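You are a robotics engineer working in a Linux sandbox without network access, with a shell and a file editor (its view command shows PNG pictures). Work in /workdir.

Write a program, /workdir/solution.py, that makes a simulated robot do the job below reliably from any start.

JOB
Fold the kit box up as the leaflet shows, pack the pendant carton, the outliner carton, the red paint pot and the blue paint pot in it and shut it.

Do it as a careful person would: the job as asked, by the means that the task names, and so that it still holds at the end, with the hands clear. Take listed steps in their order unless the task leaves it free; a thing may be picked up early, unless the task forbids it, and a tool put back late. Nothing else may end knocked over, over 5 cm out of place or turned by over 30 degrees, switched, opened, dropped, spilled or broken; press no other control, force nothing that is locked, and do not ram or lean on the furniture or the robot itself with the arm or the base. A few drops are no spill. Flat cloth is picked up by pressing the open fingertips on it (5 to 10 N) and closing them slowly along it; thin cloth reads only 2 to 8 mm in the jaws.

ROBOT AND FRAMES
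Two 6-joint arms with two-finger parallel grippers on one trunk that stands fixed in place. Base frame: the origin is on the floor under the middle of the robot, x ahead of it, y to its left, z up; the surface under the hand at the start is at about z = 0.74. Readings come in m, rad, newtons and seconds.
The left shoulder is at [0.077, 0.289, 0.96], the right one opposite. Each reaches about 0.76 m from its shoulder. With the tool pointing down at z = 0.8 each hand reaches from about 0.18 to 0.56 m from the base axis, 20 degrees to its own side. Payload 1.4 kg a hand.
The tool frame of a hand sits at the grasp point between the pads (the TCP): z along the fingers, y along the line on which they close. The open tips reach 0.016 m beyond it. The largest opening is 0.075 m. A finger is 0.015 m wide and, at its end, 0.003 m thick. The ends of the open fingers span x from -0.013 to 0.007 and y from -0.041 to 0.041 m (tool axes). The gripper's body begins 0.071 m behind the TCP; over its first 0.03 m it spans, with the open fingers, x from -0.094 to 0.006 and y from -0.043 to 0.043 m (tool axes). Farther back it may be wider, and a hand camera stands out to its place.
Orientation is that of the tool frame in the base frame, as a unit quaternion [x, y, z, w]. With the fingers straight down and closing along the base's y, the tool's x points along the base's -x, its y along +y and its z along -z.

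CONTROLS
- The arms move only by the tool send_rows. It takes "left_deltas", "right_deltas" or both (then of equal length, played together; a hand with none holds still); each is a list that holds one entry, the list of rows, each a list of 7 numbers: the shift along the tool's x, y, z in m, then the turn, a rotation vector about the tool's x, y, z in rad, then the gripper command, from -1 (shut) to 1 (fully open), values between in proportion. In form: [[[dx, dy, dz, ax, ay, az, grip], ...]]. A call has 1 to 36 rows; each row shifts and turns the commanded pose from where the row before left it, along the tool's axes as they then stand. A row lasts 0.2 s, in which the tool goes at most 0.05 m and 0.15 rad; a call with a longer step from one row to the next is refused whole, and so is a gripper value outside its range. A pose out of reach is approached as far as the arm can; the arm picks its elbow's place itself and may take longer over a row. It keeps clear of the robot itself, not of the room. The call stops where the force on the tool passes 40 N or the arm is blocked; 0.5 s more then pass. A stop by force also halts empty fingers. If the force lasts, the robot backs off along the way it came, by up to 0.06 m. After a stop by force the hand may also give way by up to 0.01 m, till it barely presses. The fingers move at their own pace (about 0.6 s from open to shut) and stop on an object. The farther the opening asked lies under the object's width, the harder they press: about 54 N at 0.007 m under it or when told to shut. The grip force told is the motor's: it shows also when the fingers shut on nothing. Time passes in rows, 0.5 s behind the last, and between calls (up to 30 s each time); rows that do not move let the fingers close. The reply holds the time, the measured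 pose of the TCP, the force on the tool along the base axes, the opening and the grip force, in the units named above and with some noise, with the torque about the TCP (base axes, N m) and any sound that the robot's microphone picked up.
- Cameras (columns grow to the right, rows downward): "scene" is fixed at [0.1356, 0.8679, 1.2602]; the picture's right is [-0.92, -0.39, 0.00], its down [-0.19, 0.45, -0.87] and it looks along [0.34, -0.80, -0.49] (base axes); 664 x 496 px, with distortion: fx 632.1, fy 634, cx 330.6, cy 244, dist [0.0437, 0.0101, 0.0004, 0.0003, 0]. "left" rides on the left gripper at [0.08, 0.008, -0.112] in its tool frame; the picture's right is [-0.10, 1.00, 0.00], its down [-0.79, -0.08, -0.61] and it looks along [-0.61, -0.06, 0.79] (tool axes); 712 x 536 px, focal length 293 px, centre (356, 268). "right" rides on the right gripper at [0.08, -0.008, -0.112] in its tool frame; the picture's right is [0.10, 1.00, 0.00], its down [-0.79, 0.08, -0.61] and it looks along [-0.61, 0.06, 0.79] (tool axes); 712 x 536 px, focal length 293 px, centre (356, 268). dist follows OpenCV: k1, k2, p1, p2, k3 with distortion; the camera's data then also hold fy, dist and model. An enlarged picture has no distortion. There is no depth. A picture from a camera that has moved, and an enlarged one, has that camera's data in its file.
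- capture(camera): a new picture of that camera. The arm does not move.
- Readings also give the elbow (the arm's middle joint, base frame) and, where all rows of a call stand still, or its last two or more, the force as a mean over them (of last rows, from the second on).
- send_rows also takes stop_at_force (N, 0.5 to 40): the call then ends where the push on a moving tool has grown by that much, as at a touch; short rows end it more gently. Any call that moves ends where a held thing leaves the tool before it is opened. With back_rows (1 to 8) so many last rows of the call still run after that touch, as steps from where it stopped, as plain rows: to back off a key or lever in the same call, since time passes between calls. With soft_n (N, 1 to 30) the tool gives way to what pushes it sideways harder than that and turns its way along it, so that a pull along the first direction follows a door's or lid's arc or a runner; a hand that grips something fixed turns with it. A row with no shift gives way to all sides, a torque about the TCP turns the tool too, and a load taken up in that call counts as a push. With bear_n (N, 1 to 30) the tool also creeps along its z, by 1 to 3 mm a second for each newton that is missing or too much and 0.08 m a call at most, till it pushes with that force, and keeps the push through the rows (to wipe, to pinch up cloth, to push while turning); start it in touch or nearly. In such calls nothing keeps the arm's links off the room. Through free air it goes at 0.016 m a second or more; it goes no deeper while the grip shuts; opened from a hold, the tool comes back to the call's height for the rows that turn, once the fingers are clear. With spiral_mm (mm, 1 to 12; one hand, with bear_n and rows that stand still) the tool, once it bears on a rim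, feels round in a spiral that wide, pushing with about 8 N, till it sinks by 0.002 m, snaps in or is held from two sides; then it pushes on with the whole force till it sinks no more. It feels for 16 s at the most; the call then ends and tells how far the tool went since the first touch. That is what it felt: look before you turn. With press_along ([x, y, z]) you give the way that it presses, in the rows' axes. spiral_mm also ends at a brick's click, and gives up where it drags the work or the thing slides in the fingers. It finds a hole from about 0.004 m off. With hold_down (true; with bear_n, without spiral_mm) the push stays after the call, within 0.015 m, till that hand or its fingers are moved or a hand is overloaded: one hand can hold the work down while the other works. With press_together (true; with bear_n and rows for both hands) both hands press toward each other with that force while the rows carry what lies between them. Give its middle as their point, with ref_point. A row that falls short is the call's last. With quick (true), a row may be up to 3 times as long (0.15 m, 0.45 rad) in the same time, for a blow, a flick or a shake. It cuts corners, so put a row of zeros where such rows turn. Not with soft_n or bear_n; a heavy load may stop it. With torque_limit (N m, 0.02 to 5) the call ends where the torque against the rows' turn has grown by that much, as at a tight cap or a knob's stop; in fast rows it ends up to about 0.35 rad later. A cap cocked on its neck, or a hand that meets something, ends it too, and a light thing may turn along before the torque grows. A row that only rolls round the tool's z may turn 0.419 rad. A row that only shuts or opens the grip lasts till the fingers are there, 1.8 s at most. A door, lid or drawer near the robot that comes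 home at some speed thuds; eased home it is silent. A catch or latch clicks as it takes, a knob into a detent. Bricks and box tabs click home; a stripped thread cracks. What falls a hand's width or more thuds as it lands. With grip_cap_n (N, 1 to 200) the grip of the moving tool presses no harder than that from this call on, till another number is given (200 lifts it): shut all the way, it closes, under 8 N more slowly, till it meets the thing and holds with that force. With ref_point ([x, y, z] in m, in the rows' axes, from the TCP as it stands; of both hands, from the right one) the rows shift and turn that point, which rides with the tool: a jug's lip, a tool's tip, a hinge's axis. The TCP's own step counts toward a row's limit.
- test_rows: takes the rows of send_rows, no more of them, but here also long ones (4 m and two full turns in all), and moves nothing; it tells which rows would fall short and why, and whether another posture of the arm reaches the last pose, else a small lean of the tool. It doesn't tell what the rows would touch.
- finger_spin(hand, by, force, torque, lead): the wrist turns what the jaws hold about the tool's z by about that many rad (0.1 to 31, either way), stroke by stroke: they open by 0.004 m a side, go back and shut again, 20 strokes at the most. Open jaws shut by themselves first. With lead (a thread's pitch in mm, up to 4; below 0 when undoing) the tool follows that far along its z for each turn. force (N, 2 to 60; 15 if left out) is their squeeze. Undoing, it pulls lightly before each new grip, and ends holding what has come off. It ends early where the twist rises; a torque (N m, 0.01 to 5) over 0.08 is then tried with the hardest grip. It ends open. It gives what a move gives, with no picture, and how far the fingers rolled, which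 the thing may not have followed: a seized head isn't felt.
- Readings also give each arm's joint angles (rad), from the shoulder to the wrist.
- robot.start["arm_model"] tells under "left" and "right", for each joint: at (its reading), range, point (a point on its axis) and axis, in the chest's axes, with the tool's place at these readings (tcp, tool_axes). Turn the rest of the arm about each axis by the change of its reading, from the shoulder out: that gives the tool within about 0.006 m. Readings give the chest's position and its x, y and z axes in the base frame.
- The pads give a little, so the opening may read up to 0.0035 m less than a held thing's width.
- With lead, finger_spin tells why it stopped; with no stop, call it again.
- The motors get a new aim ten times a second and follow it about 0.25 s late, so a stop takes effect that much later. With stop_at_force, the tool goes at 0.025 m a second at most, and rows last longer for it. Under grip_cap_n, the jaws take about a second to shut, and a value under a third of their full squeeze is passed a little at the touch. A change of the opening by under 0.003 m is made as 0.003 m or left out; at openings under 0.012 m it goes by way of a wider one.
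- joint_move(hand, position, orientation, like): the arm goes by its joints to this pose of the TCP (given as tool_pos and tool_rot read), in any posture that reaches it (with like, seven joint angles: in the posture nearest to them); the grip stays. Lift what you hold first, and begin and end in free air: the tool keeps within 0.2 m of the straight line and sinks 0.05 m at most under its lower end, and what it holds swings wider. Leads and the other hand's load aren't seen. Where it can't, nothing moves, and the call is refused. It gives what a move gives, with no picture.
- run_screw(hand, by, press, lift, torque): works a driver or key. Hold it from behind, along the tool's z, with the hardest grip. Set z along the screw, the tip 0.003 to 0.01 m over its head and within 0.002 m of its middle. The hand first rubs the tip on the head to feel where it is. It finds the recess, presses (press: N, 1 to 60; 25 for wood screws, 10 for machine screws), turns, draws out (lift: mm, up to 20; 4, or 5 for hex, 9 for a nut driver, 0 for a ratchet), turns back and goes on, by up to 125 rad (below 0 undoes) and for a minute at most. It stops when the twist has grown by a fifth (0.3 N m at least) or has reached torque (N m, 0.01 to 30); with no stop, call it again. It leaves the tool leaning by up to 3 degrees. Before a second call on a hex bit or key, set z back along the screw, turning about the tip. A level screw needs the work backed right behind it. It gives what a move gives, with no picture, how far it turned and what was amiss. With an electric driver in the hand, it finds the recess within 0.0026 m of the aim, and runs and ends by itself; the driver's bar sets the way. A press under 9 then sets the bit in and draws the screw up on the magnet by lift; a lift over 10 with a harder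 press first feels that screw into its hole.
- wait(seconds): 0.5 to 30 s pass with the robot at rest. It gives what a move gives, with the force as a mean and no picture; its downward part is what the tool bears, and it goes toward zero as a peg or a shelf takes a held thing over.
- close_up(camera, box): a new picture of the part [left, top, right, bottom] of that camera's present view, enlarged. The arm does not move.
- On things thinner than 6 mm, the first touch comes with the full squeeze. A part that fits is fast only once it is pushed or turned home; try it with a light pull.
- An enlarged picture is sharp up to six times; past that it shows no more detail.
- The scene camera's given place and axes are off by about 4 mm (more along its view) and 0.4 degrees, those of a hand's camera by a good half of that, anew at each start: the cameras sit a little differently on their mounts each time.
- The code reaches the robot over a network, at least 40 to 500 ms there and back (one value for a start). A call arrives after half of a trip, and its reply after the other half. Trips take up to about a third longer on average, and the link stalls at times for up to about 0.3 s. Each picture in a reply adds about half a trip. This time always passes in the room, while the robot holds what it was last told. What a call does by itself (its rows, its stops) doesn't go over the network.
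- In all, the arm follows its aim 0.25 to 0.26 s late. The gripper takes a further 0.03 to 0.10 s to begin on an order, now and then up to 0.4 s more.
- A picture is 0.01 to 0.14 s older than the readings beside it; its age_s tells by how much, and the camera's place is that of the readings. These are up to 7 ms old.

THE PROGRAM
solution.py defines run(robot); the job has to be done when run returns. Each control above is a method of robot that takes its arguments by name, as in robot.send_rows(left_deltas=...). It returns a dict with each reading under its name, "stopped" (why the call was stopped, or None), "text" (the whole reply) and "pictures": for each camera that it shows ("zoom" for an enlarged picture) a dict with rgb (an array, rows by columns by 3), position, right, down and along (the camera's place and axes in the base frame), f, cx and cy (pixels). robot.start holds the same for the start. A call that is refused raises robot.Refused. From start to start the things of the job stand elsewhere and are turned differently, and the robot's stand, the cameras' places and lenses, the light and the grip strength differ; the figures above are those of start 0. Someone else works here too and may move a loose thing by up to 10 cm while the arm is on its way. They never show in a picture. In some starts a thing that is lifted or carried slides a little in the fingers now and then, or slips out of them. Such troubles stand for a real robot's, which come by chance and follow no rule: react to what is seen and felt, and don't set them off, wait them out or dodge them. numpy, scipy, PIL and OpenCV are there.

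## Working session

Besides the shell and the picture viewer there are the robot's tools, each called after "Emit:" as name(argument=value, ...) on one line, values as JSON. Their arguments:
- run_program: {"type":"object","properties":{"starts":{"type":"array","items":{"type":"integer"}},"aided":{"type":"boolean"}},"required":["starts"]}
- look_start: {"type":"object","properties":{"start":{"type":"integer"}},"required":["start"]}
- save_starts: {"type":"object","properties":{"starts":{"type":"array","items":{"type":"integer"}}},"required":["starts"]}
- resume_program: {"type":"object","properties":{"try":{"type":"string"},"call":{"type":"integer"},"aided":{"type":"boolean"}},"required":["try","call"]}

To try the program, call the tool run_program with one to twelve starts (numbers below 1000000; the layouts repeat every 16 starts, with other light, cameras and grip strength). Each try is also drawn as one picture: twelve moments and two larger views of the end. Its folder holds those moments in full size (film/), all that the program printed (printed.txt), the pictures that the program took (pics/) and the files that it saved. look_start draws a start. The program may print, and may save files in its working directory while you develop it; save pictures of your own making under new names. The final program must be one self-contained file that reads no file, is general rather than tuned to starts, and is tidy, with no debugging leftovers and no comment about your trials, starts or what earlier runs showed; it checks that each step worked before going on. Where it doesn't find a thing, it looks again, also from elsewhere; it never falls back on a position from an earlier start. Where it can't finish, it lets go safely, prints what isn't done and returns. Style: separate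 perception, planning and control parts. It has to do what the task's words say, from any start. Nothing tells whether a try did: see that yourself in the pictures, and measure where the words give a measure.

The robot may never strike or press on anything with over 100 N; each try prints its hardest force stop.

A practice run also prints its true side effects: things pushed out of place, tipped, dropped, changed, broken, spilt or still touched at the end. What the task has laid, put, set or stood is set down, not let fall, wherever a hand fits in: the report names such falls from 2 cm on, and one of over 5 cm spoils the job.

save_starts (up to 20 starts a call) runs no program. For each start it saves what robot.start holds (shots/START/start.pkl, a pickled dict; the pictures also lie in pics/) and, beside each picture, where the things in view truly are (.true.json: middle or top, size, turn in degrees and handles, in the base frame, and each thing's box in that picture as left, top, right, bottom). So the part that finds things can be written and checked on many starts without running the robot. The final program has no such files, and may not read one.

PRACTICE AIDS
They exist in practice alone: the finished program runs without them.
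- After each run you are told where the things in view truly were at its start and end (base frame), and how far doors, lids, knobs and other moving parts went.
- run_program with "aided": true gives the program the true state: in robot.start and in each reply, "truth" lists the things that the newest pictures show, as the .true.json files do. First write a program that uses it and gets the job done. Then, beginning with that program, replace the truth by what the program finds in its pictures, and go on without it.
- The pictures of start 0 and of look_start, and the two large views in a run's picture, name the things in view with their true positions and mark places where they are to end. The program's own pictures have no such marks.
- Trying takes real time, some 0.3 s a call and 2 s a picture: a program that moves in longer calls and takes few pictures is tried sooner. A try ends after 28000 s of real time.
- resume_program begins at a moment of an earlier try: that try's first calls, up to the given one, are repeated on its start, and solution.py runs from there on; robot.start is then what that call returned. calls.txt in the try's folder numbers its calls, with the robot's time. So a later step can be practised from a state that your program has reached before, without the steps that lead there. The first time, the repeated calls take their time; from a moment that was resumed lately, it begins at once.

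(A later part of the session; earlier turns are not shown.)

```bash
cd /workdir && cat src/f_job.py
```

```text
# ======================================================================================
# The job
# ======================================================================================

FOLDING_PLACE, ROLLING_PLACE, SHUTTING_PLACE = (372, 40, 0), (372, 125, 14), (372, 15, 0)  # x, y and yaw of the box
FAR_WING_PLACE, NEAR_WING_PLACE = (395, 0, 22), (387, 18, -4)
PLACES = FOLDING_PLACE, ROLLING_PLACE, FAR_WING_PLACE, NEAR_WING_PLACE, SHUTTING_PLACE


@dataclass
class Step:
    """A fold: how it is planned and done, and how far it has come."""
    what: str
    place: tuple  # where the box lies best for it
    plan: callable  # of the room
    do: callable  # of the plan; gives the angles that creases should have afterward
    creases: tuple  # those that may end at any angle
    wanted: float  # angle of the first of them that needs no further attempt
    least: float  # angle with which the job goes on after several attempts
    good: float = 0.45  # score of a plan that is good enough


class Job:
    NEAR = 14.0  # the box is not moved by less

    def __init__(self, robot):
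        self.rig = Rig(robot)
        self.room, self.arms = self.rig.room, self.rig.arms

    def take_stock(self):
        rig, room, views = self.rig, self.room, []
        for _ in range(2):
            views += rig.survey()
            if rig.find_box(views):
                room.table = find_table(views)
                room.leaflet = room.table and find_leaflet(views, room.table)
            if room.leaflet and all([rig.find_item(views, item.name) for item in ITEMS]):
                break
        else:
            raise Trouble("blank, table, leaflet and items were not all found")
        for hand in list(rig.hands.values())[::-1]:
            rig.calibrate(hand)

    # --- Making room

    def move_item(self, name, plan_of, done):
        """Carries an item as planned till it is where it should be. One that cannot be taken is drawn away first."""
        rig, room = self.rig, self.room
        for _ in range(8):
            item = room.items[name]
            if done(item):
                return
            carry = plan_of(item)
            pull = None if carry.score > 0 else plan_pull(self.arms, room, rig.parked_spheres(), item)
            try:
                if pull is None:
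                    Carrying(rig, carry).run()
                elif pull.score > 0:
                    pull_item(rig, pull, item)
                else:
                    raise Trouble(f"no hand can get at the {name}")
            except Trouble as trouble:
                room.attempt += 1
                self.recover(trouble, 12)
                self.look_over(room.box)
                self.search(name)
        raise Trouble(f"the {name} could not be put where it belongs")

    def search(self, name):
        """Looks for an item all over the table and in the box, and then closely at what seems to be it."""
        rig, wrong = self.rig, []
        views = rig.survey() + [rig.view_from_above(self.room.box.origin)]
        while len(wrong) < 3 and rig.find_item(views, name, wrong):
            wrong.append(self.room.items[name])
            with suppress(Trouble):
                return rig.check_item(rig.view_from_above(wrong[-1].origin), wrong[-1])
        raise Trouble(f"the {name} is nowhere to be seen")

    def in_the_way(self, item, boxes, gap):
        return min(item.distance(box.cloud() * (1, 1, 0) + (TABLE + 10) * Z).min() for box in boxes) < gap

    def clearing(self, boxes, item):
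        return plan_clearing(self.arms, self.room, self.rig.parked_spheres(), item, boxes)

    def set_aside(self, item, boxes, gap):
        later = [next(stations(self.room, *place), self.room.box) for place in PLACES]
        self.move_item(item.name, partial(self.clearing, boxes + later), lambda item: not self.in_the_way(item, boxes, gap))

    def move_box(self, target):
        for _ in range(6):
            if self.room.box.apart(target) < self.NEAR:
                return
            stage, _ = plan_stage(self.arms, replace(self.room, items={}), target)
            way = swept(self.room.box, stage)
            for item in list(self.room.items.values()):
                if item.origin[2] == TABLE and self.in_the_way(item, way[2:], 14):
                    self.set_aside(item, way, 14)
            stage, plan = plan_stage(self.arms, self.room, target)
            slide_box(self.rig, plan)
            self.look_over(stage)

    def better_station(self, step, enough):
        """A place at which the box would lie better for a step, unless its plan has enough of a score already."""
        room = self.room
        bare = replace(room, items={name: item for name, item in room.items.items() if item.origin[2] > TABLE})
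        best, target = step.plan(bare).score, None
        if best < enough and max(room.box.angles["side+"], room.box.angles["side-"]) > 50:
            for station in itertools.islice(stations(room, *step.place), 40):
                score = step.plan(replace(bare, box=station)).score if station.apart(room.box) > self.NEAR else -np.inf
                if score > best + 0.05:
                    best, target = score, station
                if best >= step.good + 0.05:
                    break
        return target

    def arrange(self, step):
        """A plan for a step, after the box and the items were moved if they had to be."""
        room = self.room
        for enough in (step.good, step.good - 0.2, 0.1):
            target = self.better_station(step, enough)
            if target is None:
                break
            self.move_box(target)
        plan = step.plan(room)
        for gap in (30, 60, 90):
            for item in list(room.items.values()):
                if (item.origin[2] == TABLE and plan.score < step.good and self.in_the_way(item, [room.box], gap)
                        and step.plan(replace(room, items={})).score > plan.score + 0.1):
                    self.set_aside(item, [room.box], gap)
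                    plan = step.plan(room)
        if plan.score < 0:
            raise Trouble("the hands cannot get at the box")
        return plan

    # --- Folding

    def recover(self, trouble, play=MAX_OPENING):
        print("Trying again:", trouble)
        self.room.caution += 8 * ("would meet" in str(trouble))
        self.rig.withdraw(play)

    def look_over(self, expected, loose=()):
        for _ in range(3):
            try:
                return self.rig.inspect(expected, loose)
            except Trouble as trouble:
                self.recover(trouble)
                loose = [name for name in CREASES if name in loose or not (expected.latched and name in LATCHED)]
        raise Trouble("the box is not to be seen as it should be")

    def carry_out(self, step):
        room, name = self.room, step.creases[0]
        for attempt in range(8):
            room.attempt, before, plan = attempt, room.box.angles[name], None
            try:
                plan = self.arrange(step)
                expected = step.do(plan)
            except Trouble as trouble:
                self.recover(trouble)
                expected = {}
            self.look_over(room.box.folded(expected), step.creases[:1] if expected is LATCHED else step.creases)
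            if room.box.angles[name] >= np.interp(attempt, (0, 4), (step.wanted, step.least)):
                return
            if plan and room.box.angles[name] < before + 3:
                room.misses += (plan,)
        raise Trouble(f"{step.what} did not work")

    def levering(self, fold, place, wanted=None):
        """The steps that lift a panel off the table and, if an angle is wanted, push it far past square."""
        rig, name = self.rig, fold.name

        def plan_of(room):
            return plan_lever(self.arms, room, fold, rig.parked_spheres())

        steps = [Step(f"lifting the {name}", place, plan_of, lambda plan: {name: Levering(rig, plan).lift(37)}, (name,), 35, 30, 0.7)]
        if wanted:
            steps.append(Step(f"folding the {name}", place, plan_of, lambda plan: {name: Levering(rig, plan).push_over()},
                              (name,), wanted, wanted - 6, 0.7))
        return steps

    def pushing(self, what, place, plan_of, expected, wanted, least):
        def push(plan):
            Pushing(self.rig, plan).run()
            return expected

        return Step(what, place, lambda room: plan_of(self.arms, room), push, tuple(expected), wanted, least)

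    def folding_steps(self):
        sides = [self.levering(Fold(name, 53, (0, -25, 25, -50, 50), 14, 27, 135, 7, 13), FOLDING_PLACE, 79) for name in ("side+", "side-")]
        steps = sum(sorted(sides, key=lambda steps: -steps[0].plan(replace(self.room, items={})).score), [])
        steps += self.levering(Fold("inner", 49.7, (0, -12, 12), 4, 18, 95), FOLDING_PLACE)
        for name in ("back ear+", "back ear-", "front ear+", "front ear-"):
            steps.append(self.pushing(f"folding the {name}", FOLDING_PLACE, partial(plan_ear, name=name), {name: 90}, 86 if name[0] == "b" else 80, 70))
        steps.append(self.pushing("raising the front wall", ROLLING_PLACE, plan_raise, {"front": 44, "inner": 52}, 33, 25))
        steps.append(Step("latching the front wall", ROLLING_PLACE, lambda room: plan_latch(self.arms, room),
                          lambda plan: Latching(self.rig, plan).run(), ("front", "inner"), 84, 84))
        for name, place in zip(("wing-", "wing+") if self.room.box.lid_right else ("wing+", "wing-"), (FAR_WING_PLACE, NEAR_WING_PLACE)):
            steps += self.levering(Fold(name, 45, (230, 215, 245), 20, 34, 156, 7, nose=0), place, 86)
        steps += self.levering(Fold("flap", 43, (0, -15, 15), 20, 30, 113, 0), SHUTTING_PLACE, 60)
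        steps.append(self.pushing("raising the lid", SHUTTING_PLACE, plan_lift_lid, {"back": 36, "lid": 0}, 24, 15))
        return steps

    def shutting_step(self):
        def shut(plan):
            Closing(self.rig, plan).run()
            return SHUT

        return Step("shutting the lid", SHUTTING_PLACE, lambda room: plan_shut(self.arms, room), shut, ("lid", "back", "flap"), 85, 83)

    # --- Packing

    def place_for_packing(self):
        for _ in range(3):
            try:
                self.move_box(next(stations(self.room, *SHUTTING_PLACE), self.room.box))
                return self.arrange(self.shutting_step())
            except Trouble as trouble:
                self.recover(trouble)
                self.look_over(self.room.box)

    def pack(self, name):
        def plan_of(item):
            plan = plan_packing(self.arms, self.room, self.rig.parked_spheres(), item)
            return plan if plan.score > 0 else self.clearing([self.room.box], item)

        self.move_item(name, plan_of, lambda item: leeway(self.room.box, item) > -1)

    def tasks(self):
        """What is to be done, in order: pairs of words and an action."""
        tasks = [(step.what, partial(self.carry_out, step)) for step in self.folding_steps()]
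        tasks.append(("placing the box", self.place_for_packing))
        tasks += [(f"packing the {item.name}", partial(self.pack, item.name)) for item in ITEMS]
        return tasks + [("shutting the lid", partial(self.carry_out, self.shutting_step()))]


def run(robot):
    job, left = Job(robot), ["everything"]
    try:
        job.take_stock()
        tasks = job.tasks()
        for number, (_, action) in enumerate(tasks):
            left = [what for what, _ in tasks[number:]]
            job.room.start_afresh()
            action()
        print("The box is folded, packed and shut.")
    except Trouble as trouble:
        print(f"Stopped: {trouble}. Not done: {', '.join(left)}.")
    try:
        job.rig.withdraw()
        for hand in job.rig.hands.values():
            job.rig.park(hand)
    except Trouble as trouble:
        print(f"The hands could not be parked: {trouble}.")
```

```bash
cd /workdir && cat src/e_control.py | sed -n 1,400p
```

```text
# ======================================================================================
# Control
# ======================================================================================

class Link:
    """Calls the robot and keeps its latest readings."""

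    def __init__(self, robot):
        self.robot, self.readings, self.clicks = robot, dict(robot.start), 0

    def call(self, control, **arguments):
        try:
            reply = getattr(self.robot, control)(**arguments)
        except self.robot.Refused as refusal:
            raise Trouble(f"the robot refused {control}: {refusal}") from refusal
        self.readings.update(reply)
        self.clicks += reply.get("heard", "").count("click")
        return reply


class Hand:
    """Moves one arm. The joints are soft, so friction and the wanted force are added to the commands."""

    ASTRAY = 0.045  # a joint's lag in free air which shows that the robot's commanded pose is another one

    def __init__(self, link, name):
        self.link, self.name, self.arm = link, name, Arm(name, link.robot.start)
        self.aim = self.command = self.arm.start_joints
        self.heading, self.trim, self.force = np.zeros(6), np.zeros(6), np.zeros(3)
        self.tip, self.grip = TIP, self.opening
        self.sag = vec(0, 0.003, 0.004, 0, 0, 0)  # refined after each swing through free air
        self.adrift = False  # after a stop, the robot's commanded pose is known only roughly

    @property
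    def q(self):
        return np.array(self.link.readings[self.name + "_joint angles"])[MOVING_JOINTS]

    @property
    def opening(self):
        return self.link.readings[self.name + "_opening"] * 1e3

    @property
    def squeeze(self):
        return self.link.readings[self.name + "_gripper_force"]

    def where(self, tip=None):
        """Measured place of a point of the tool."""
        q = self.q - GIVE * self.arm.torques(self.q, self.force, self.tip)
        p, R = self.arm.true_pose(q)
        return p + R @ (self.tip if tip is None else tip)

    def aimed(self):
        p, R = self.arm.true_pose(self.aim)
        return p + R @ self.tip, R

    def lag(self):
        """How far the joints are behind their commands, beyond what friction and weight explain."""
        return self.command - self.q + self.sag - self.arm.dead_band(self.q) * self.heading

    def pushing(self):
        """The force that the tip exerts, from how far the joints lag."""
        torque = STIFFNESS * self.lag()
        levers = np.stack([self.arm.torques(self.q, axis, self.tip) for axis in (X, Y, Z)], 1)
        weight = 1 / (STIFFNESS * DEAD_BAND)
        return np.linalg.lstsq(levers * weight[:, None], torque * weight, rcond=None)[0]

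    def correct(self, most):
        """Adds to the next commands what the joints fall short by, up to a pushing force of most."""
        wanted = self.aim + GIVE * self.arm.torques(self.aim, self.force, self.tip)
        self.trim = self.trim + 0.6 * (wanted - self.q)
        self.trim *= most / max(np.linalg.norm(self.pushing()), most)

    def spheres(self):
        return np.column_stack(self.arm.spheres(self.q, self.opening))

    def move(self, *goals, grip_cap=None):
        """Goes straight from goal to goal."""
        (p, R), tip, grip, force, rows = self.aimed(), self.tip, self.grip, self.force, []
        for goal in goals:
            end_tip = tip if goal.tip is None else goal.tip
            end_R = R if goal.R is None else goal.R
            end_p = p + R @ (end_tip - tip) if goal.p is None else goal.p
            grip = grip if goal.grip is None else goal.grip
            swing = log_rot(R.T @ end_R)
            shift = np.linalg.norm(end_p - end_R @ end_tip - p + R @ tip)
            count = max(shift / goal.speed, np.linalg.norm(swing) / min(0.11, goal.speed / 100),
                        np.linalg.norm(goal.force - force) / 4, 1)
            share = np.linspace(0, 1, int(np.ceil(count - 1e-3)) + 1)[1:, None]
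            turns, tips = R @ exp_rot(share * swing), tip + share * (end_tip - tip)
            aims = self.arm.true_joints(p + share * (end_p - p) - apply(turns, tips), turns)
            rows += zip(aims, tips, force + share * (goal.force - force), [grip] * len(aims))
            p, R, tip, force = end_p, end_R, end_tip, goal.force
        self.play(rows, grip_cap)

    def regain(self):
        """Tells the robot its commanded pose outright, as rows only shift it."""
        q = np.clip(self.q, self.arm.limits[0] + 0.03, self.arm.limits[1] - 0.03)
        p, R = self.arm.pose(q)
        with suppress(Trouble):
            self.link.call("joint_move", hand=self.name, position=(p / 1e3).tolist(),
                           orientation=Rotation.from_matrix(R).as_quat().tolist(), like=np.insert(q, 2, 0).tolist())
            self.aim, self.command, self.heading, self.adrift = q, q, np.zeros(6), False

    def swing(self, route, grip):
        """Goes by the joints through free air."""
        for way in (route, route[-1:]):
            if self.adrift:
                self.regain()
            rows, q, self.trim = [], self.aim, np.zeros(6)
            for end in way:
                for share in np.linspace(0, 1, int(np.abs(end - q).max() / 0.08) + 2)[1:]:
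                    rows.append((q + share * (end - q), self.tip, np.zeros(3), grip))
                q = end
            self.play(rows)
            if np.abs(self.lag()).max() < self.ASTRAY:
                break
            self.adrift = True
        self.sag = self.sag - 0.2 * np.clip(self.lag(), -0.015, 0.015)

    def play(self, rows, grip_cap=None):
        """A row holds the joints' aim, the point of the tool that presses, its force, and the opening."""
        states, sources, aim, command, heading = [], [], self.aim, self.command, self.heading
        for number, (next_aim, tip, force, grip) in enumerate(rows + rows[-1:]):
            if self.arm.margin(next_aim) < min(self.arm.margin(self.aim), 0) - 0.06:
                raise Trouble(f"the {self.name} hand cannot reach where it has to go")
            heading = np.clip(heading + (next_aim - aim) / 0.002, -1, 1)
            torque = self.arm.torques(next_aim, force, tip)
            target = (next_aim + self.trim - self.sag + self.arm.dead_band(next_aim) * heading
                      + torque * (1 / STIFFNESS + GIVE))
            target = np.clip(target, self.arm.limits[0] + 0.01, self.arm.limits[1] - 0.01)
            p, R = self.arm.pose(np.array([command, target]))
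            parts = int(max(np.linalg.norm(p[1] - p[0]) / 46, np.linalg.norm(log_rot(R[0].T @ R[1])) / 0.14)) + 1
            states += [(command + (target - command) * (k + 1) / parts, next_aim, heading, tip, force, grip)
                       for k in range(parts)]
            sources += [min(number, len(rows) - 1)] * parts
            aim, command = next_aim, target
        for first in range(0, len(states), 36):
            interrupted = self.send(states[first:first + 36], grip_cap)
            if interrupted is not None:
                return self.play(rows[sources[first + interrupted]:], grip_cap)

    def send(self, states, grip_cap):
        """Gives the row at which the call ended because the jaws lost their load, if it did."""
        p, R = self.arm.pose(np.array([self.command] + [state[0] for state in states]))
        grips = np.clip([2 * state[-1] / MAX_OPENING - 1 for state in states], -1, 1)
        back = transposed(R[:-1])
        rows = np.column_stack([apply(back, np.diff(p, axis=0)) / 1e3, log_rot(back @ R[1:]), grips])
        options = {} if grip_cap is None else {"grip_cap_n": grip_cap}
        reply = self.link.call("send_rows", **{self.name + "_deltas": [rows.tolist()]}, **options)
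        hitch = reply["stopped"] or next((text for key, text in reply.items() if "out of reach" in key), "")
        number = re.search(r"row (\d+)", hitch)
        row = min(int(number[1]), len(states)) - 1 if number else len(states) - 1
        self.command, self.aim, self.heading, self.tip, self.force, self.grip = states[row]
        self.adrift = self.adrift or bool(hitch)
        if reply["stopped"]:
            self.halt()
        if "left the tool" in hitch:
            return row
        if hitch:
            self.trim = np.zeros(6)
            raise Trouble(f"the {self.name} arm did not get through: {hitch}")

    def halt(self):
        """After a stop, the robot holds the pose that the hand is in."""
        self.command = self.aim = self.q
        self.heading, self.force, self.adrift = np.zeros(6), np.zeros(3), True

    def wait(self, seconds):
        stopped = self.link.call("wait", seconds=seconds).get("stopped")
        if stopped:
            if self.name + " hand" in stopped:
                self.halt()
            raise Trouble(f"an arm did not hold still: {stopped}")

    def settle(self, p):
        """Corrects the aim till the tip is over p."""
        for _ in range(3):
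            miss = (p - self.where()) * (1, 1, 0)
            if np.linalg.norm(miss) < 1.5:
                break
            self.move(Goal(self.aimed()[0] + 0.8 * miss))

    def lower_to(self, p, above, beyond):
        """Comes down on p from straight above, and aims somewhat beyond it."""
        self.move(Goal(p + above * Z))
        self.settle(p)
        self.move(Goal(vec(*self.aimed()[0][:2], p[2] - beyond), speed=4))

    def touch_down(self, p, force):
        """Sets the tip on the surface at p and presses. Returns where it stands."""
        self.lower_to(p, 9, 6)
        foot = self.where()
        self.move(Goal(foot, force=-force * Z))
        return foot


class Rig:
    """Both hands, and what they know of the room."""

    PARKING = block_points((250, 290), (330, 280), (930, 1000))
    SURVEY = [(vec(330, 110, 1000), -90, -8, 0), (vec(420, 180, 1050), -10, -25, 0),  # of the left hand
              (vec(370, 310, 1050), 40, -18, -18), (vec(320, 290, 1000), 55, -8, 0)]

    def __init__(self, robot):
        self.link, self.room = Link(robot), Room()
        self.hands = {name: Hand(self.link, name) for name in HANDS}
        self.arms = {name: hand.arm for name, hand in self.hands.items()}
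        self.tracker = Tracker(self.arms)

    def other(self, hand):
        return self.hands[HANDS[hand.name == "left"]]

    # --- Moving through free air

    def parking(self, hand):
        """Joint angles at which a hand is out of the way."""
        p = self.PARKING * (1, -hand.arm.mirror[1], 1)
        R = np.array([DOWN] * len(p))
        score = ease(hand.arm, self.room, p, R, TIP, 0, working=False, room_for=25.0)
        return hand.arm.true_joints(p - R @ TIP, R)[np.argmax(score - 0.02 * np.arange(len(p)))]

    def parked_spheres(self):
        """For each hand, where the other one is when it is parked."""
        return {name: np.column_stack(self.other(hand).arm.spheres(self.parking(self.other(hand)), 0))
                for name, hand in self.hands.items()}

    def swing(self, hand, q, grip, margin=30.0):
        if np.abs(q - hand.aim).max() > 0.03 or grip != hand.grip:
            self.tracker.forget_posture(hand.name)
            hand.swing(plan_route(hand.arm, self.room, hand.aim, q, max(grip, hand.opening), margin,
                                  others=self.other(hand).spheres()), grip)

    def park(self, hand):
        self.swing(hand, self.parking(hand), 0)

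    def travel(self, hand, goal, margin=30.0):
        hand.tip = goal.tip
        self.swing(hand, hand.arm.true_joints(goal.p - goal.R @ goal.tip, goal.R), goal.grip, margin)

    def make_way(self, hand, spheres):
        """Parks the other hand unless it is well clear of the spheres that a hand will sweep."""
        other = self.other(hand).spheres()
        if (sphere_distance(other[:, :3], spheres) - other[:, 3]).min() < 60:
            self.park(self.other(hand))

    def lift_off(self, hand):
        """Stops pressing and draws a hand back along its fingers, tilting them if the arm needs that."""
        foot, hand.trim = hand.where(), np.zeros(6)
        tilts = sorted(block_points(*[(0, -10, 10, -20, 20, -35, 35)] * 2, (0,)), key=np.linalg.norm)
        turns = exp_rot(np.radians(tilts)) @ hand.aimed()[1]
        ends = foot - 85 * turns[..., 2]
        free = ease(hand.arm, self.room, ends, turns, hand.tip, hand.opening, others=self.other(hand).spheres())
        best = np.argmax(np.where(turns[:, 2, 2] < -0.5, np.minimum(free, 0.4), -99))
        hand.move(Goal(foot + 3 * Z), Goal(ends[best], turns[best], speed=15))

    def withdraw(self, play=MAX_OPENING):
        """Both hands let go of whatever they touch."""
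        waiting = [hand for hand in sorted(self.hands.values(), key=lambda hand: np.linalg.norm(hand.force))
                   if self.room.clearance(*hand.arm.spheres(hand.q, hand.opening), working=False) < 15]
        for hand in waiting * 3:
            if hand in waiting:
                hand.trim = np.zeros(6)
                with suppress(Trouble):
                    hand.move(Goal(hand.where(), grip=min(hand.opening + play, MAX_OPENING) if hand.opening > 2 else 0), *[Goal()] * 3)
                    self.lift_off(hand)
                    waiting.remove(hand)

    # --- Looking

    def view(self, hand, obstacles=()):
        picture, other = self.link.call("capture", camera=hand.name)["pictures"][hand.name], self.other(hand)
        return View(hand.arm, hand.opening, picture, [*obstacles, *hulls_of_arm(other.arm, other.q, other.opening)])

    def take_in(self, view, radius=24):
        share = self.tracker.see(view, radius)
        self.room.box = self.tracker.box()
        return share

    def confirm(self, views, loose=()):
        """Whether the views show the box as it is thought to be, but for creases that may have any angle."""
        if loose:
            self.tracker.scan(views, loose)
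        best = sorted(self.take_in(view, 45) or 0 for view in views)[-2:]
        return best[-1] >= Tracker.SURE and best[0] >= Tracker.ENOUGH

    def expect(self, box, shift, swivel):
        self.tracker.expect(box, shift, swivel)
        self.room.box = self.tracker.box()

    def survey(self):
        """Views that cover the table."""
        views = []
        for hand in self.hands.values():
            side = -hand.arm.mirror[1]
            self.park(self.other(hand))
            for p, yaw, lean_x, lean_y in self.SURVEY:
                self.travel(hand, Goal(p * (1, side, 1), tool_turn(side * yaw, lean_x, side * lean_y), 0 * X, 0.0))
                views.append(self.view(hand))
        return views

    def view_of(self, target, cost, hands=HANDS, opening=0.0):
        name, q = plan_view({name: self.arms[name] for name in hands}, self.room, target, opening, self.parked_spheres(), cost)
        hand = self.hands[name]
        self.make_way(hand, np.vstack([np.column_stack(hand.arm.spheres(each, opening)) for each in np.linspace(hand.aim, q, 4)]))
        self.swing(hand, q, opening)
        return self.view(hand)

    def best_view(self, target, wanted, earlier=(), hands=HANDS, opening=0.0):
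        """A view from a new place that tells about the wanted parts of the tracker's state."""
        def cost(name, q):
            eye = self.arms[name].camera_pose(q)[0]
            return (20 * sum(np.linalg.norm(eye - view.camera().eye) < 100 for view in earlier)
                    + self.tracker.foresee(name, q, free[name], wanted))

        free = {name: free_pixels(Camera(arm.lens, arm.lens_turn, arm.focal, arm.centre), hand_hulls(opening))
                for name, arm in self.arms.items()}
        return self.view_of(target, cost, hands, opening)

    def view_from_above(self, target):
        return self.view_of(target, lambda name, q: np.linalg.norm((self.arms[name].camera_pose(q)[0] - target)[:2]))

    def find_box(self, views):
        box = locate_box(views, self.tracker.box(), 180)
        if box is not None:
            self.expect(box, 15, 4)
        return box is not None and self.confirm(views)

    def find_item(self, views, name, wrong=()):
        """Where the views show an item, apart from the other items and from the wrong places."""
        def possible(points):
            taken = [other.distance(points + 10 * Z) < 5 for other in (*room.items.values(), *wrong)]
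            return (room.table.support(points) > -12) & (room.leaflet.distance(points) > 10) & ~np.any(taken, 0)

        room = self.room
        room.items.pop(name, None)
        item = find_item(views, next(item for item in ITEMS if item.name == name), possible)
        if item is not None:
            room.items[name] = replace(item, origin=item.origin + CARD * Z * (np.abs(room.box.local(item.origin)).max() < 75))
        return item is not None

    def check_item(self, view, item, doubt=15):
        measured = measure_item(view, item, doubt)
        if measured is None:
            raise Trouble(f"the {item.name} is not where it should be")
        self.room.items[item.name] = measured
        return measured

    def calibrate(self, hand):
        """Measures an arm's errors against the flat blank."""
        views = []
        for y in (0, 120, -40):
            views.append(self.best_view(self.room.box.at(0, y, 0), Tracker.ERRORS[hand.name][Arm.LASTING], views, [hand.name], MAX_OPENING))
            self.take_in(views[-1], 45)
        self.tracker.see_fingertips(views)

    def sight(self, hand, was, point, obstacles=()):
        """Looks at the box from where a hand is about to touch it. Gives how far a point of it has moved."""
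        self.expect(self.room.box, 2.0, 0.7)
        share = self.take_in(self.view(hand, obstacles))
        shift = self.room.box.at(*was.local(point)) - point
        if share is not None and share < 0.4 or np.linalg.norm(shift) > 15:
            raise Trouble("the box is not where it was")
        return shift

    def inspect(self, box, loose=()):
        """Measures the box after it was handled: it should be like this one, but loose creases may have any angle."""
        wanted = np.r_[Tracker.PLACE, self.tracker.angles(loose)]
        for attempt in range(2):
            if attempt:
                box = locate_box(self.survey(), box, 60) or box
            self.expect(box, 10, 5)
            target = np.mean([box.middle(name) for name in ("base", *loose, *loose)], 0)
            views = [self.best_view(target, wanted)]
            for _ in range(2):
                views.append(self.best_view(target, wanted, views))
                before = self.tracker.state, self.tracker.covariance
                if self.confirm(views, loose):
                    return
                self.tracker.adopt(*before)
        raise Trouble("the box is not to be seen as it should be")


class Levering:
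    """Folds a panel with one hand that is anchored on the parent panel. In each pass the jaws bite
    the panel's edge and the hand rolls; the crease keeps a part of that, and the next bite is deeper."""

    CLEAR = 2.5  # roll at which one finger stands on the card and the other is surely off the table
    FIRST_ROLL = 30.0  # the first bite is too shallow for more
    BITE, SQUEEZE, INWARD = 12.0, 8.5, 0.08
    DWELL, LONG_DWELL = 7.0, 18.0

    def __init__(self, rig, lever):
        self.rig, self.lever, self.hand = rig, lever, rig.hands[lever.hand]
        self.foot = None

    @property
    def angle(self):
        return self.rig.room.box.angles[self.lever.fold.name]
```

```bash
cd /workdir && cat src/e_control.py | sed -n 401,760p
```

```text
    def goal(self, roll, opening, grip=None, pressing=1.0):
        return Goal(self.foot, self.lever.turn(roll), self.lever.tip(opening), opening if grip is None else grip,
                    -pressing * self.lever.press * (Z + self.INWARD * self.lever.out), speed=8)

    def arrive(self):
        rig, lever = self.rig, self.lever
        rig.park(rig.other(self.hand))
        rig.travel(self.hand, Goal(lever.foot + STANDOFF * Z, lever.turn(0), lever.tip(MAX_OPENING), MAX_OPENING))
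        rig.sight(self.hand, rig.room.box, lever.foot)

    def land(self, roll, inset):
        lever = self.lever
        foot = lever.fold.foot(self.rig.room.box, lever.place, inset)
        opening = min(lever.fold.span(self.angle, inset) + Fold.SLACK + 2, MAX_OPENING)
        self.hand.move(Goal(foot + STANDOFF * Z, lever.turn(roll), lever.tip(opening), opening))
        self.foot = self.hand.touch_down(foot, lever.press)
        self.press(roll, opening)

    def press(self, roll, opening, grip=None, cap=None):
        self.foot = vec(*self.foot[:2], self.hand.where(self.lever.tip(self.hand.opening))[2])
        self.hand.move(self.goal(roll, opening, grip), grip_cap=cap)

    def leave(self, opening):
        self.hand.move(self.goal(0, opening, pressing=0), Goal(self.foot + (STANDOFF + 25) * Z, speed=12))

    def probe(self, opening):
        """Rolls the free finger down till the table holds it back. Gives the roll at which it just touches."""
        anchor, least = self.lever.tip(opening), np.inf
        for roll in np.arange(1.2, -8, -0.8):
            self.press(roll, opening)
            behind = self.hand.where(anchor * (1, -1, 1))[2] - self.hand.where(anchor)[2] - opening * sind(roll)
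            least = min(least, behind)
            if behind > least + 1.3:
                break
        return roll + np.degrees((behind - least - 0.5) / opening)

    def bite(self, roll, span, cap):
        """Closes the jaws slowly on the edge. A free finger that sticks on the table is eased."""
        for eased in (0, 0.5, 1.0):
            steps = np.arange(self.hand.opening - 3.2, span - 14, -3.2)
            self.hand.move(*(self.goal(roll + eased, max(grip, span - 2), grip) for grip in steps), grip_cap=cap)
            if self.hand.opening < span + 4:
                break

    def one_pass(self):
        """Gives the angle at which the panel should rest afterward."""
        hand, fold, angle = self.hand, self.lever.fold, self.angle
        inset, flat = fold.inset(angle), angle < 8
        rolls = (7, min(self.FIRST_ROLL, self.lever.most)) if flat else np.linspace(0, self.lever.most, 4)[1:]
        self.land(self.CLEAR if flat else 0.0, inset)
        wide, cap, rolled = hand.opening, self.BITE if flat else self.SQUEEZE, 0.0
        self.bite(self.probe(wide) if flat else 0.0, fold.span(angle, inset), cap)
        for roll in rolls:
            if hand.squeeze > 2 or not flat:
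                self.press(roll, hand.opening - 3, max(hand.opening - (17 if flat else 13), fold.narrowest(roll, inset) - 4), cap)
                rolled = roll
        if rolled > 10:
            hand.wait(self.DWELL)
            hand.move(self.goal(rolled, hand.opening + 6), self.goal(rolled * 0.6, wide), self.goal(0, wide))
            angle = max(angle, rest_angle(angle + rolled))
        self.leave(wide)
        return angle

    def lift(self, wanted):
        """Passes till the panel rests at the wanted angle. Gives the angle."""
        rig, name = self.rig, self.lever.fold.name
        self.arrive()
        for _ in range(5):
            before, after = self.angle, self.one_pass()
            rig.expect(rig.room.box.folded({name: after}), 4, 1.5)
            if after == before < 8 or not rig.confirm([rig.view(self.hand)], [name]) or not before + 3 < self.angle < wanted:
                break
        return self.angle

    def push_over(self):
        """Closes the jaws on a panel that is half up, till the free fingertip has pushed it far past square."""
        fold, most = self.lever.fold, self.lever.most
        inset, last = fold.far_inset, fold.last
        narrow = (CARD / 2 * (1 + cosd(last)) + inset * sind(last)) / sind(last - most) - fold.spare
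        self.arrive()
        span = fold.span(self.angle, inset)
        self.land(2, inset)
        for share in np.linspace(0, 1, 6):
            self.press(2 + share * (most - 2), span - 3 + share * (narrow - span + 3), cap=fold.squeeze)
        self.hand.wait(self.LONG_DWELL)
        self.hand.move(self.goal(most * 0.7, narrow + 14), self.goal(most * 0.3, inset + 16), self.goal(2, inset + 28))
        self.leave(inset + 28)
        return rest_angle(last)


class Pushing:
    """One hand follows a path against the card's spring while the other keeps the blank in place."""

    MOST = 11.0
    LEEWAY = 18.0  # how far the blank may slide

    def __init__(self, rig, plan):
        self.rig, self.plan, self.box = rig, plan, rig.room.box
        self.hand = rig.hands[plan.hand]
        self.holder = rig.other(self.hand)
        self.foot, self.shift, self.first_shift = None, np.zeros(3), np.zeros(3)

    def hold_down(self):
        rig, hold = self.rig, replace(self.plan.holder, grip=0.0)
        over = replace(hold, p=hold.p + STANDOFF * Z)
        rig.make_way(self.holder, swept_spheres(self.holder.arm, [over, hold]))
        rig.travel(self.holder, over)
        self.shift = rig.sight(self.holder, self.box, hold.p)
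        self.holder.touch_down(hold.p + self.shift, HOLD)
        self.foot = self.holder.where() - self.shift

    def stop_with(self, path):
        """Sets the other hand's fingertips beside a wall, so that the box cannot slide that way."""
        self.rig.travel(self.holder, path[0])
        self.shift = self.rig.sight(self.holder, self.box, path[-1].p)
        self.holder.move(*(replace(goal, p=goal.p + self.shift, speed=8) for goal in path[1:]))
        self.holder.settle(path[-1].p + self.shift)
        self.foot = self.holder.where() - self.shift

    def approach(self):
        first, second = self.plan.path[:2]
        self.rig.travel(self.hand, replace(first, p=first.p + self.shift))
        self.shift = self.first_shift = self.rig.sight(self.hand, self.box, second.p)
        self.foot = self.holder.where() - self.shift

    def slid(self):
        """How far the blank has moved, taking the other hand along."""
        if self.foot is not None:
            self.shift = (self.holder.where() - self.foot) * (1, 1, 0)
            if np.linalg.norm(self.shift - self.first_shift) > self.LEEWAY:
                raise Trouble("the box slides instead of folding")
        return self.shift

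    def step(self, goal):
        pressing = goal.force.any()
        if pressing:
            self.hand.correct(self.MOST)
        else:
            self.hand.trim = self.hand.trim * 0.3
        self.hand.move(replace(goal, p=goal.p + self.slid(), speed=8 if pressing else 15))
        if goal.dwell:
            self.hand.wait(goal.dwell)

    def follow(self, goals):
        for goal in goals:
            self.step(goal)

    def let_go(self):
        self.foot = None
        self.rig.lift_off(self.holder)

    def run(self):
        self.hold_down()
        self.approach()
        self.follow(self.plan.path[1:])
        self.let_go()


class Latching(Pushing):
    """One hand rolls the inner wall over and pinches it; the other presses on the wall's top till the tabs click."""

    PINCHED = 6.0, 12.0, 26.0  # openings with front wall, ear and inner wall in the jaws: least, snug, largest
    TRIALS = (22, 8), (28, 8), (28, 50), (28, 6), (32, 50), (32, 6)  # force on the top, and squeeze

    def __init__(self, rig, plan):
        super().__init__(rig, plan.roll)
        self.press, self.clicks = plan.press, rig.link.clicks

    @property
    def latched(self):
        return self.rig.link.clicks >= self.clicks + 2

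    def squeeze(self, cap):
        """A hard pinch brings the tabs over their slots; a light one lets them slide down."""
        if self.hand.squeeze > cap + 6:
            self.hand.move(Goal(grip=self.hand.opening + 6), Goal())
        self.hand.move(Goal(grip=0), *[Goal()] * 5, grip_cap=cap)

    def pinch(self):
        """The ears stand proud of the wall, and the inner wall has to wedge them down."""
        least, snug, largest = self.PINCHED
        for number, cap in enumerate((30, 30, 50, 50, 50, 50, 50)):
            if number > 2 and self.hand.opening < snug:
                break
            self.hand.trim = self.hand.trim * (0.4 if self.hand.opening < largest else 1.0)
            self.hand.move(replace(self.plan.path[-1], p=self.plan.path[-1].p + self.slid()), *[Goal()] * 8, grip_cap=cap)
        self.hand.trim, pinched = np.zeros(6), least < self.hand.opening < largest
        if self.hand.opening < snug:
            self.squeeze(8)
        return pinched

    def press_home(self):
        rig, presser = self.rig, self.holder
        rig.expect(self.box.folded(ROLLED).moved(*(self.box.origin + self.slid())[:2], self.box.yaw), 4, 2)
        self.let_go()
        rig.travel(presser, replace(self.press, p=self.press.p + self.shift + STANDOFF * Z, grip=0.0))
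        rig.take_in(rig.view(presser))
        foot = presser.touch_down(rig.room.box.at(*self.box.local(self.press.p)), 6)
        for force, cap in self.TRIALS:
            if not self.latched:
                presser.move(Goal(foot, force=-force * Z))
                self.squeeze(cap)
        presser.move(Goal(foot))

    def run(self):
        """Gives the angles that the creases should have afterward."""
        self.hold_down()
        self.approach()
        self.follow(self.plan.path[1:-1])
        pinched = self.pinch()
        if pinched and not self.latched:
            self.press_home()
        self.hand.move(Goal(grip=36 if self.latched else MAX_OPENING), *[Goal()] * 3, grip_cap=20)
        self.rig.lift_off(self.hand)
        self.let_go()
        return LATCHED if self.latched else {"front": 52, "top": 25 if pinched else 8, "inner": 72 if pinched else 62}


class Closing:
    """Carries out a plan for shutting the lid."""

    def __init__(self, rig, plan):
        self.rig, self.plan, self.box = rig, plan, rig.room.box
        self.rear, self.fore = Pushing(rig, plan.over), Pushing(rig, plan.tuck)

    def measure(self, angles):
        rig = self.rig
        rig.expect(rig.room.box.folded(angles), 7, 3)
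        if not rig.confirm([rig.view(self.fore.hand)], ("lid", "flap")):
            raise Trouble("the lid is not to be seen as it should be")
        return rig.room.box

    def bend_flap(self):
        """Gives the box once the flap's edge hangs over its inside."""
        box, self.fore.shift = self.measure({"back": 90, "lid": AJAR}), np.zeros(3)
        for number in range(3):
            self.fore.follow(self.plan.flap_strokes(box)[min(number, 1):])
            box = self.measure({"flap": 270 - box.angles["back"] - box.angles["lid"]})
            if flap_edge(box)[0] > -64:
                return box
            if flap_edge(box)[1] < 62:
                break
        self.fore.follow(self.plan.back_off.path[-1:])
        raise Trouble("the flap does not go in")

    def run(self):
        rig, plan, rear, fore = self.rig, self.plan, self.rear, self.fore
        rig.park(rear.hand)
        rear.stop_with(plan.stop.path)
        rear.approach()
        rear.follow(plan.over.path[1:])
        fore.shift, rear.foot = rear.shift, None
        fore.follow(plan.back_off.path)
        shift = self.bend_flap().at(0, -70, 0) - self.box.at(0, -70, 0)
        astray = rear.hand.where() - plan.over.path[-1].p
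        for lower, tuck in zip(plan.lower.path, plan.tuck.path):
            rear.step(lower)
            fore.shift = shift + (rear.hand.where() - lower.p - astray) * (1, 1, 0)
            fore.step(tuck)
        rear.step(plan.lower.path[-1])
        fore.follow(plan.press.path)
        fore.let_go()


def slide_box(rig, plan):
    """Takes the blank by a raised side and slides it to another place."""
    hand, path = rig.hands[plan.hand], plan.path
    rig.park(rig.other(hand))
    rig.travel(hand, path[0])
    shift = rig.sight(hand, rig.room.box, path[1].p)
    hand.move(*(replace(goal, p=goal.p + shift) for goal in path[1:4]), grip_cap=20)
    hand.move(*path[4:-2])
    hand.move(Goal(hand.where()), Goal(grip=path[-1].grip))
    hand.move(Goal(hand.where() + path[-1].p - path[-2].p))


def pull_item(rig, plan, item):
    hand, (over, top, end) = rig.hands[plan.hand], plan.path
    shift = rig.check_item(rig.view_from_above(item.origin), item).origin - item.origin
    rig.park(rig.other(hand))
    rig.travel(hand, replace(over, p=over.p + shift))
    foot = hand.touch_down(top.p + shift, PULL)
    hand.move(Goal(foot + end.p - top.p, force=-PULL * Z, speed=5), Goal(force=-PULL * Z))
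    item = rig.room.items[item.name] = replace(item, origin=item.origin + shift + (hand.where() - foot) * (1, 1, 0))
    hand.move(Goal(hand.where() + STANDOFF * Z, speed=8))
    rig.check_item(rig.view_from_above(item.origin), item, 25)


class Carrying:
    """Takes an item and sets it down elsewhere."""

    SQUEEZE = 16.0

    def __init__(self, rig, plan):
        self.rig, self.plan, self.hand = rig, plan, rig.hands[plan.hand]
        self.above = HOVER + 25 * (plan.target.origin[2] > TABLE or plan.item.origin[2] > TABLE)

    @property
    def holding(self):
        return abs(self.hand.opening - self.plan.width) < 7 and self.hand.grip == 0

    def check_hold(self):
        if not self.holding:
            raise Trouble(f"the {self.plan.item.name} is not in the jaws")

    def take(self):
        """Gives the item as it stood."""
        rig, plan, hand = self.rig, self.plan, self.hand
        rig.park(rig.other(hand))
        rig.travel(hand, plan.goal(plan.item, self.above, 16))
        item = rig.check_item(rig.view(hand), plan.item)
        hand.move(plan.goal(item, 35))
        hand.lower_to(plan.goal(item).p, 25, 0)
        hand.move(Goal(grip=0), *[Goal()] * 4, grip_cap=self.SQUEEZE)
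        self.check_hold()
        del rig.room.items[item.name]
        return item

    def bring(self, target):
        """Gives the target as it is seen from over it."""
        rig, plan, hand = self.rig, self.plan, self.hand
        self.check_hold()
        rig.travel(hand, replace(plan.goal(target, self.above), grip=0.0), 45.0)
        self.check_hold()
        if target.origin[2] == TABLE:
            return target
        held = replace(target, origin=hand.where() - plan.height * Z)
        shift = rig.sight(hand, rig.room.box, target.origin, [np.vstack([held.rim(0), held.rim(held.size[2])])])
        return replace(target, origin=target.origin + shift)

    def set_down(self, target):
        hand, goal = self.hand, self.plan.goal(target)
        hand.move(replace(goal, p=goal.p + self.above * Z))
        hand.settle(goal.p)
        hand.lower_to(goal.p, 30, 5)
        self.check_hold()
        hand.move(Goal(grip=self.plan.width + 8), Goal(), Goal())
        hand.move(Goal(hand.aimed()[0] + (self.above + 5) * Z, speed=10))
        self.rig.check_item(self.rig.view(hand), target)

    def run(self):
        source = self.take()
        try:
            self.hand.move(self.plan.goal(source, self.above))
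            self.set_down(self.bring(self.plan.target))
        except Trouble:
            if self.holding:
                self.hand.move(Goal(vec(*self.hand.where()[:2], self.plan.goal(source, self.above).p[2]), speed=10))
                self.set_down(self.bring(source))
            raise
```

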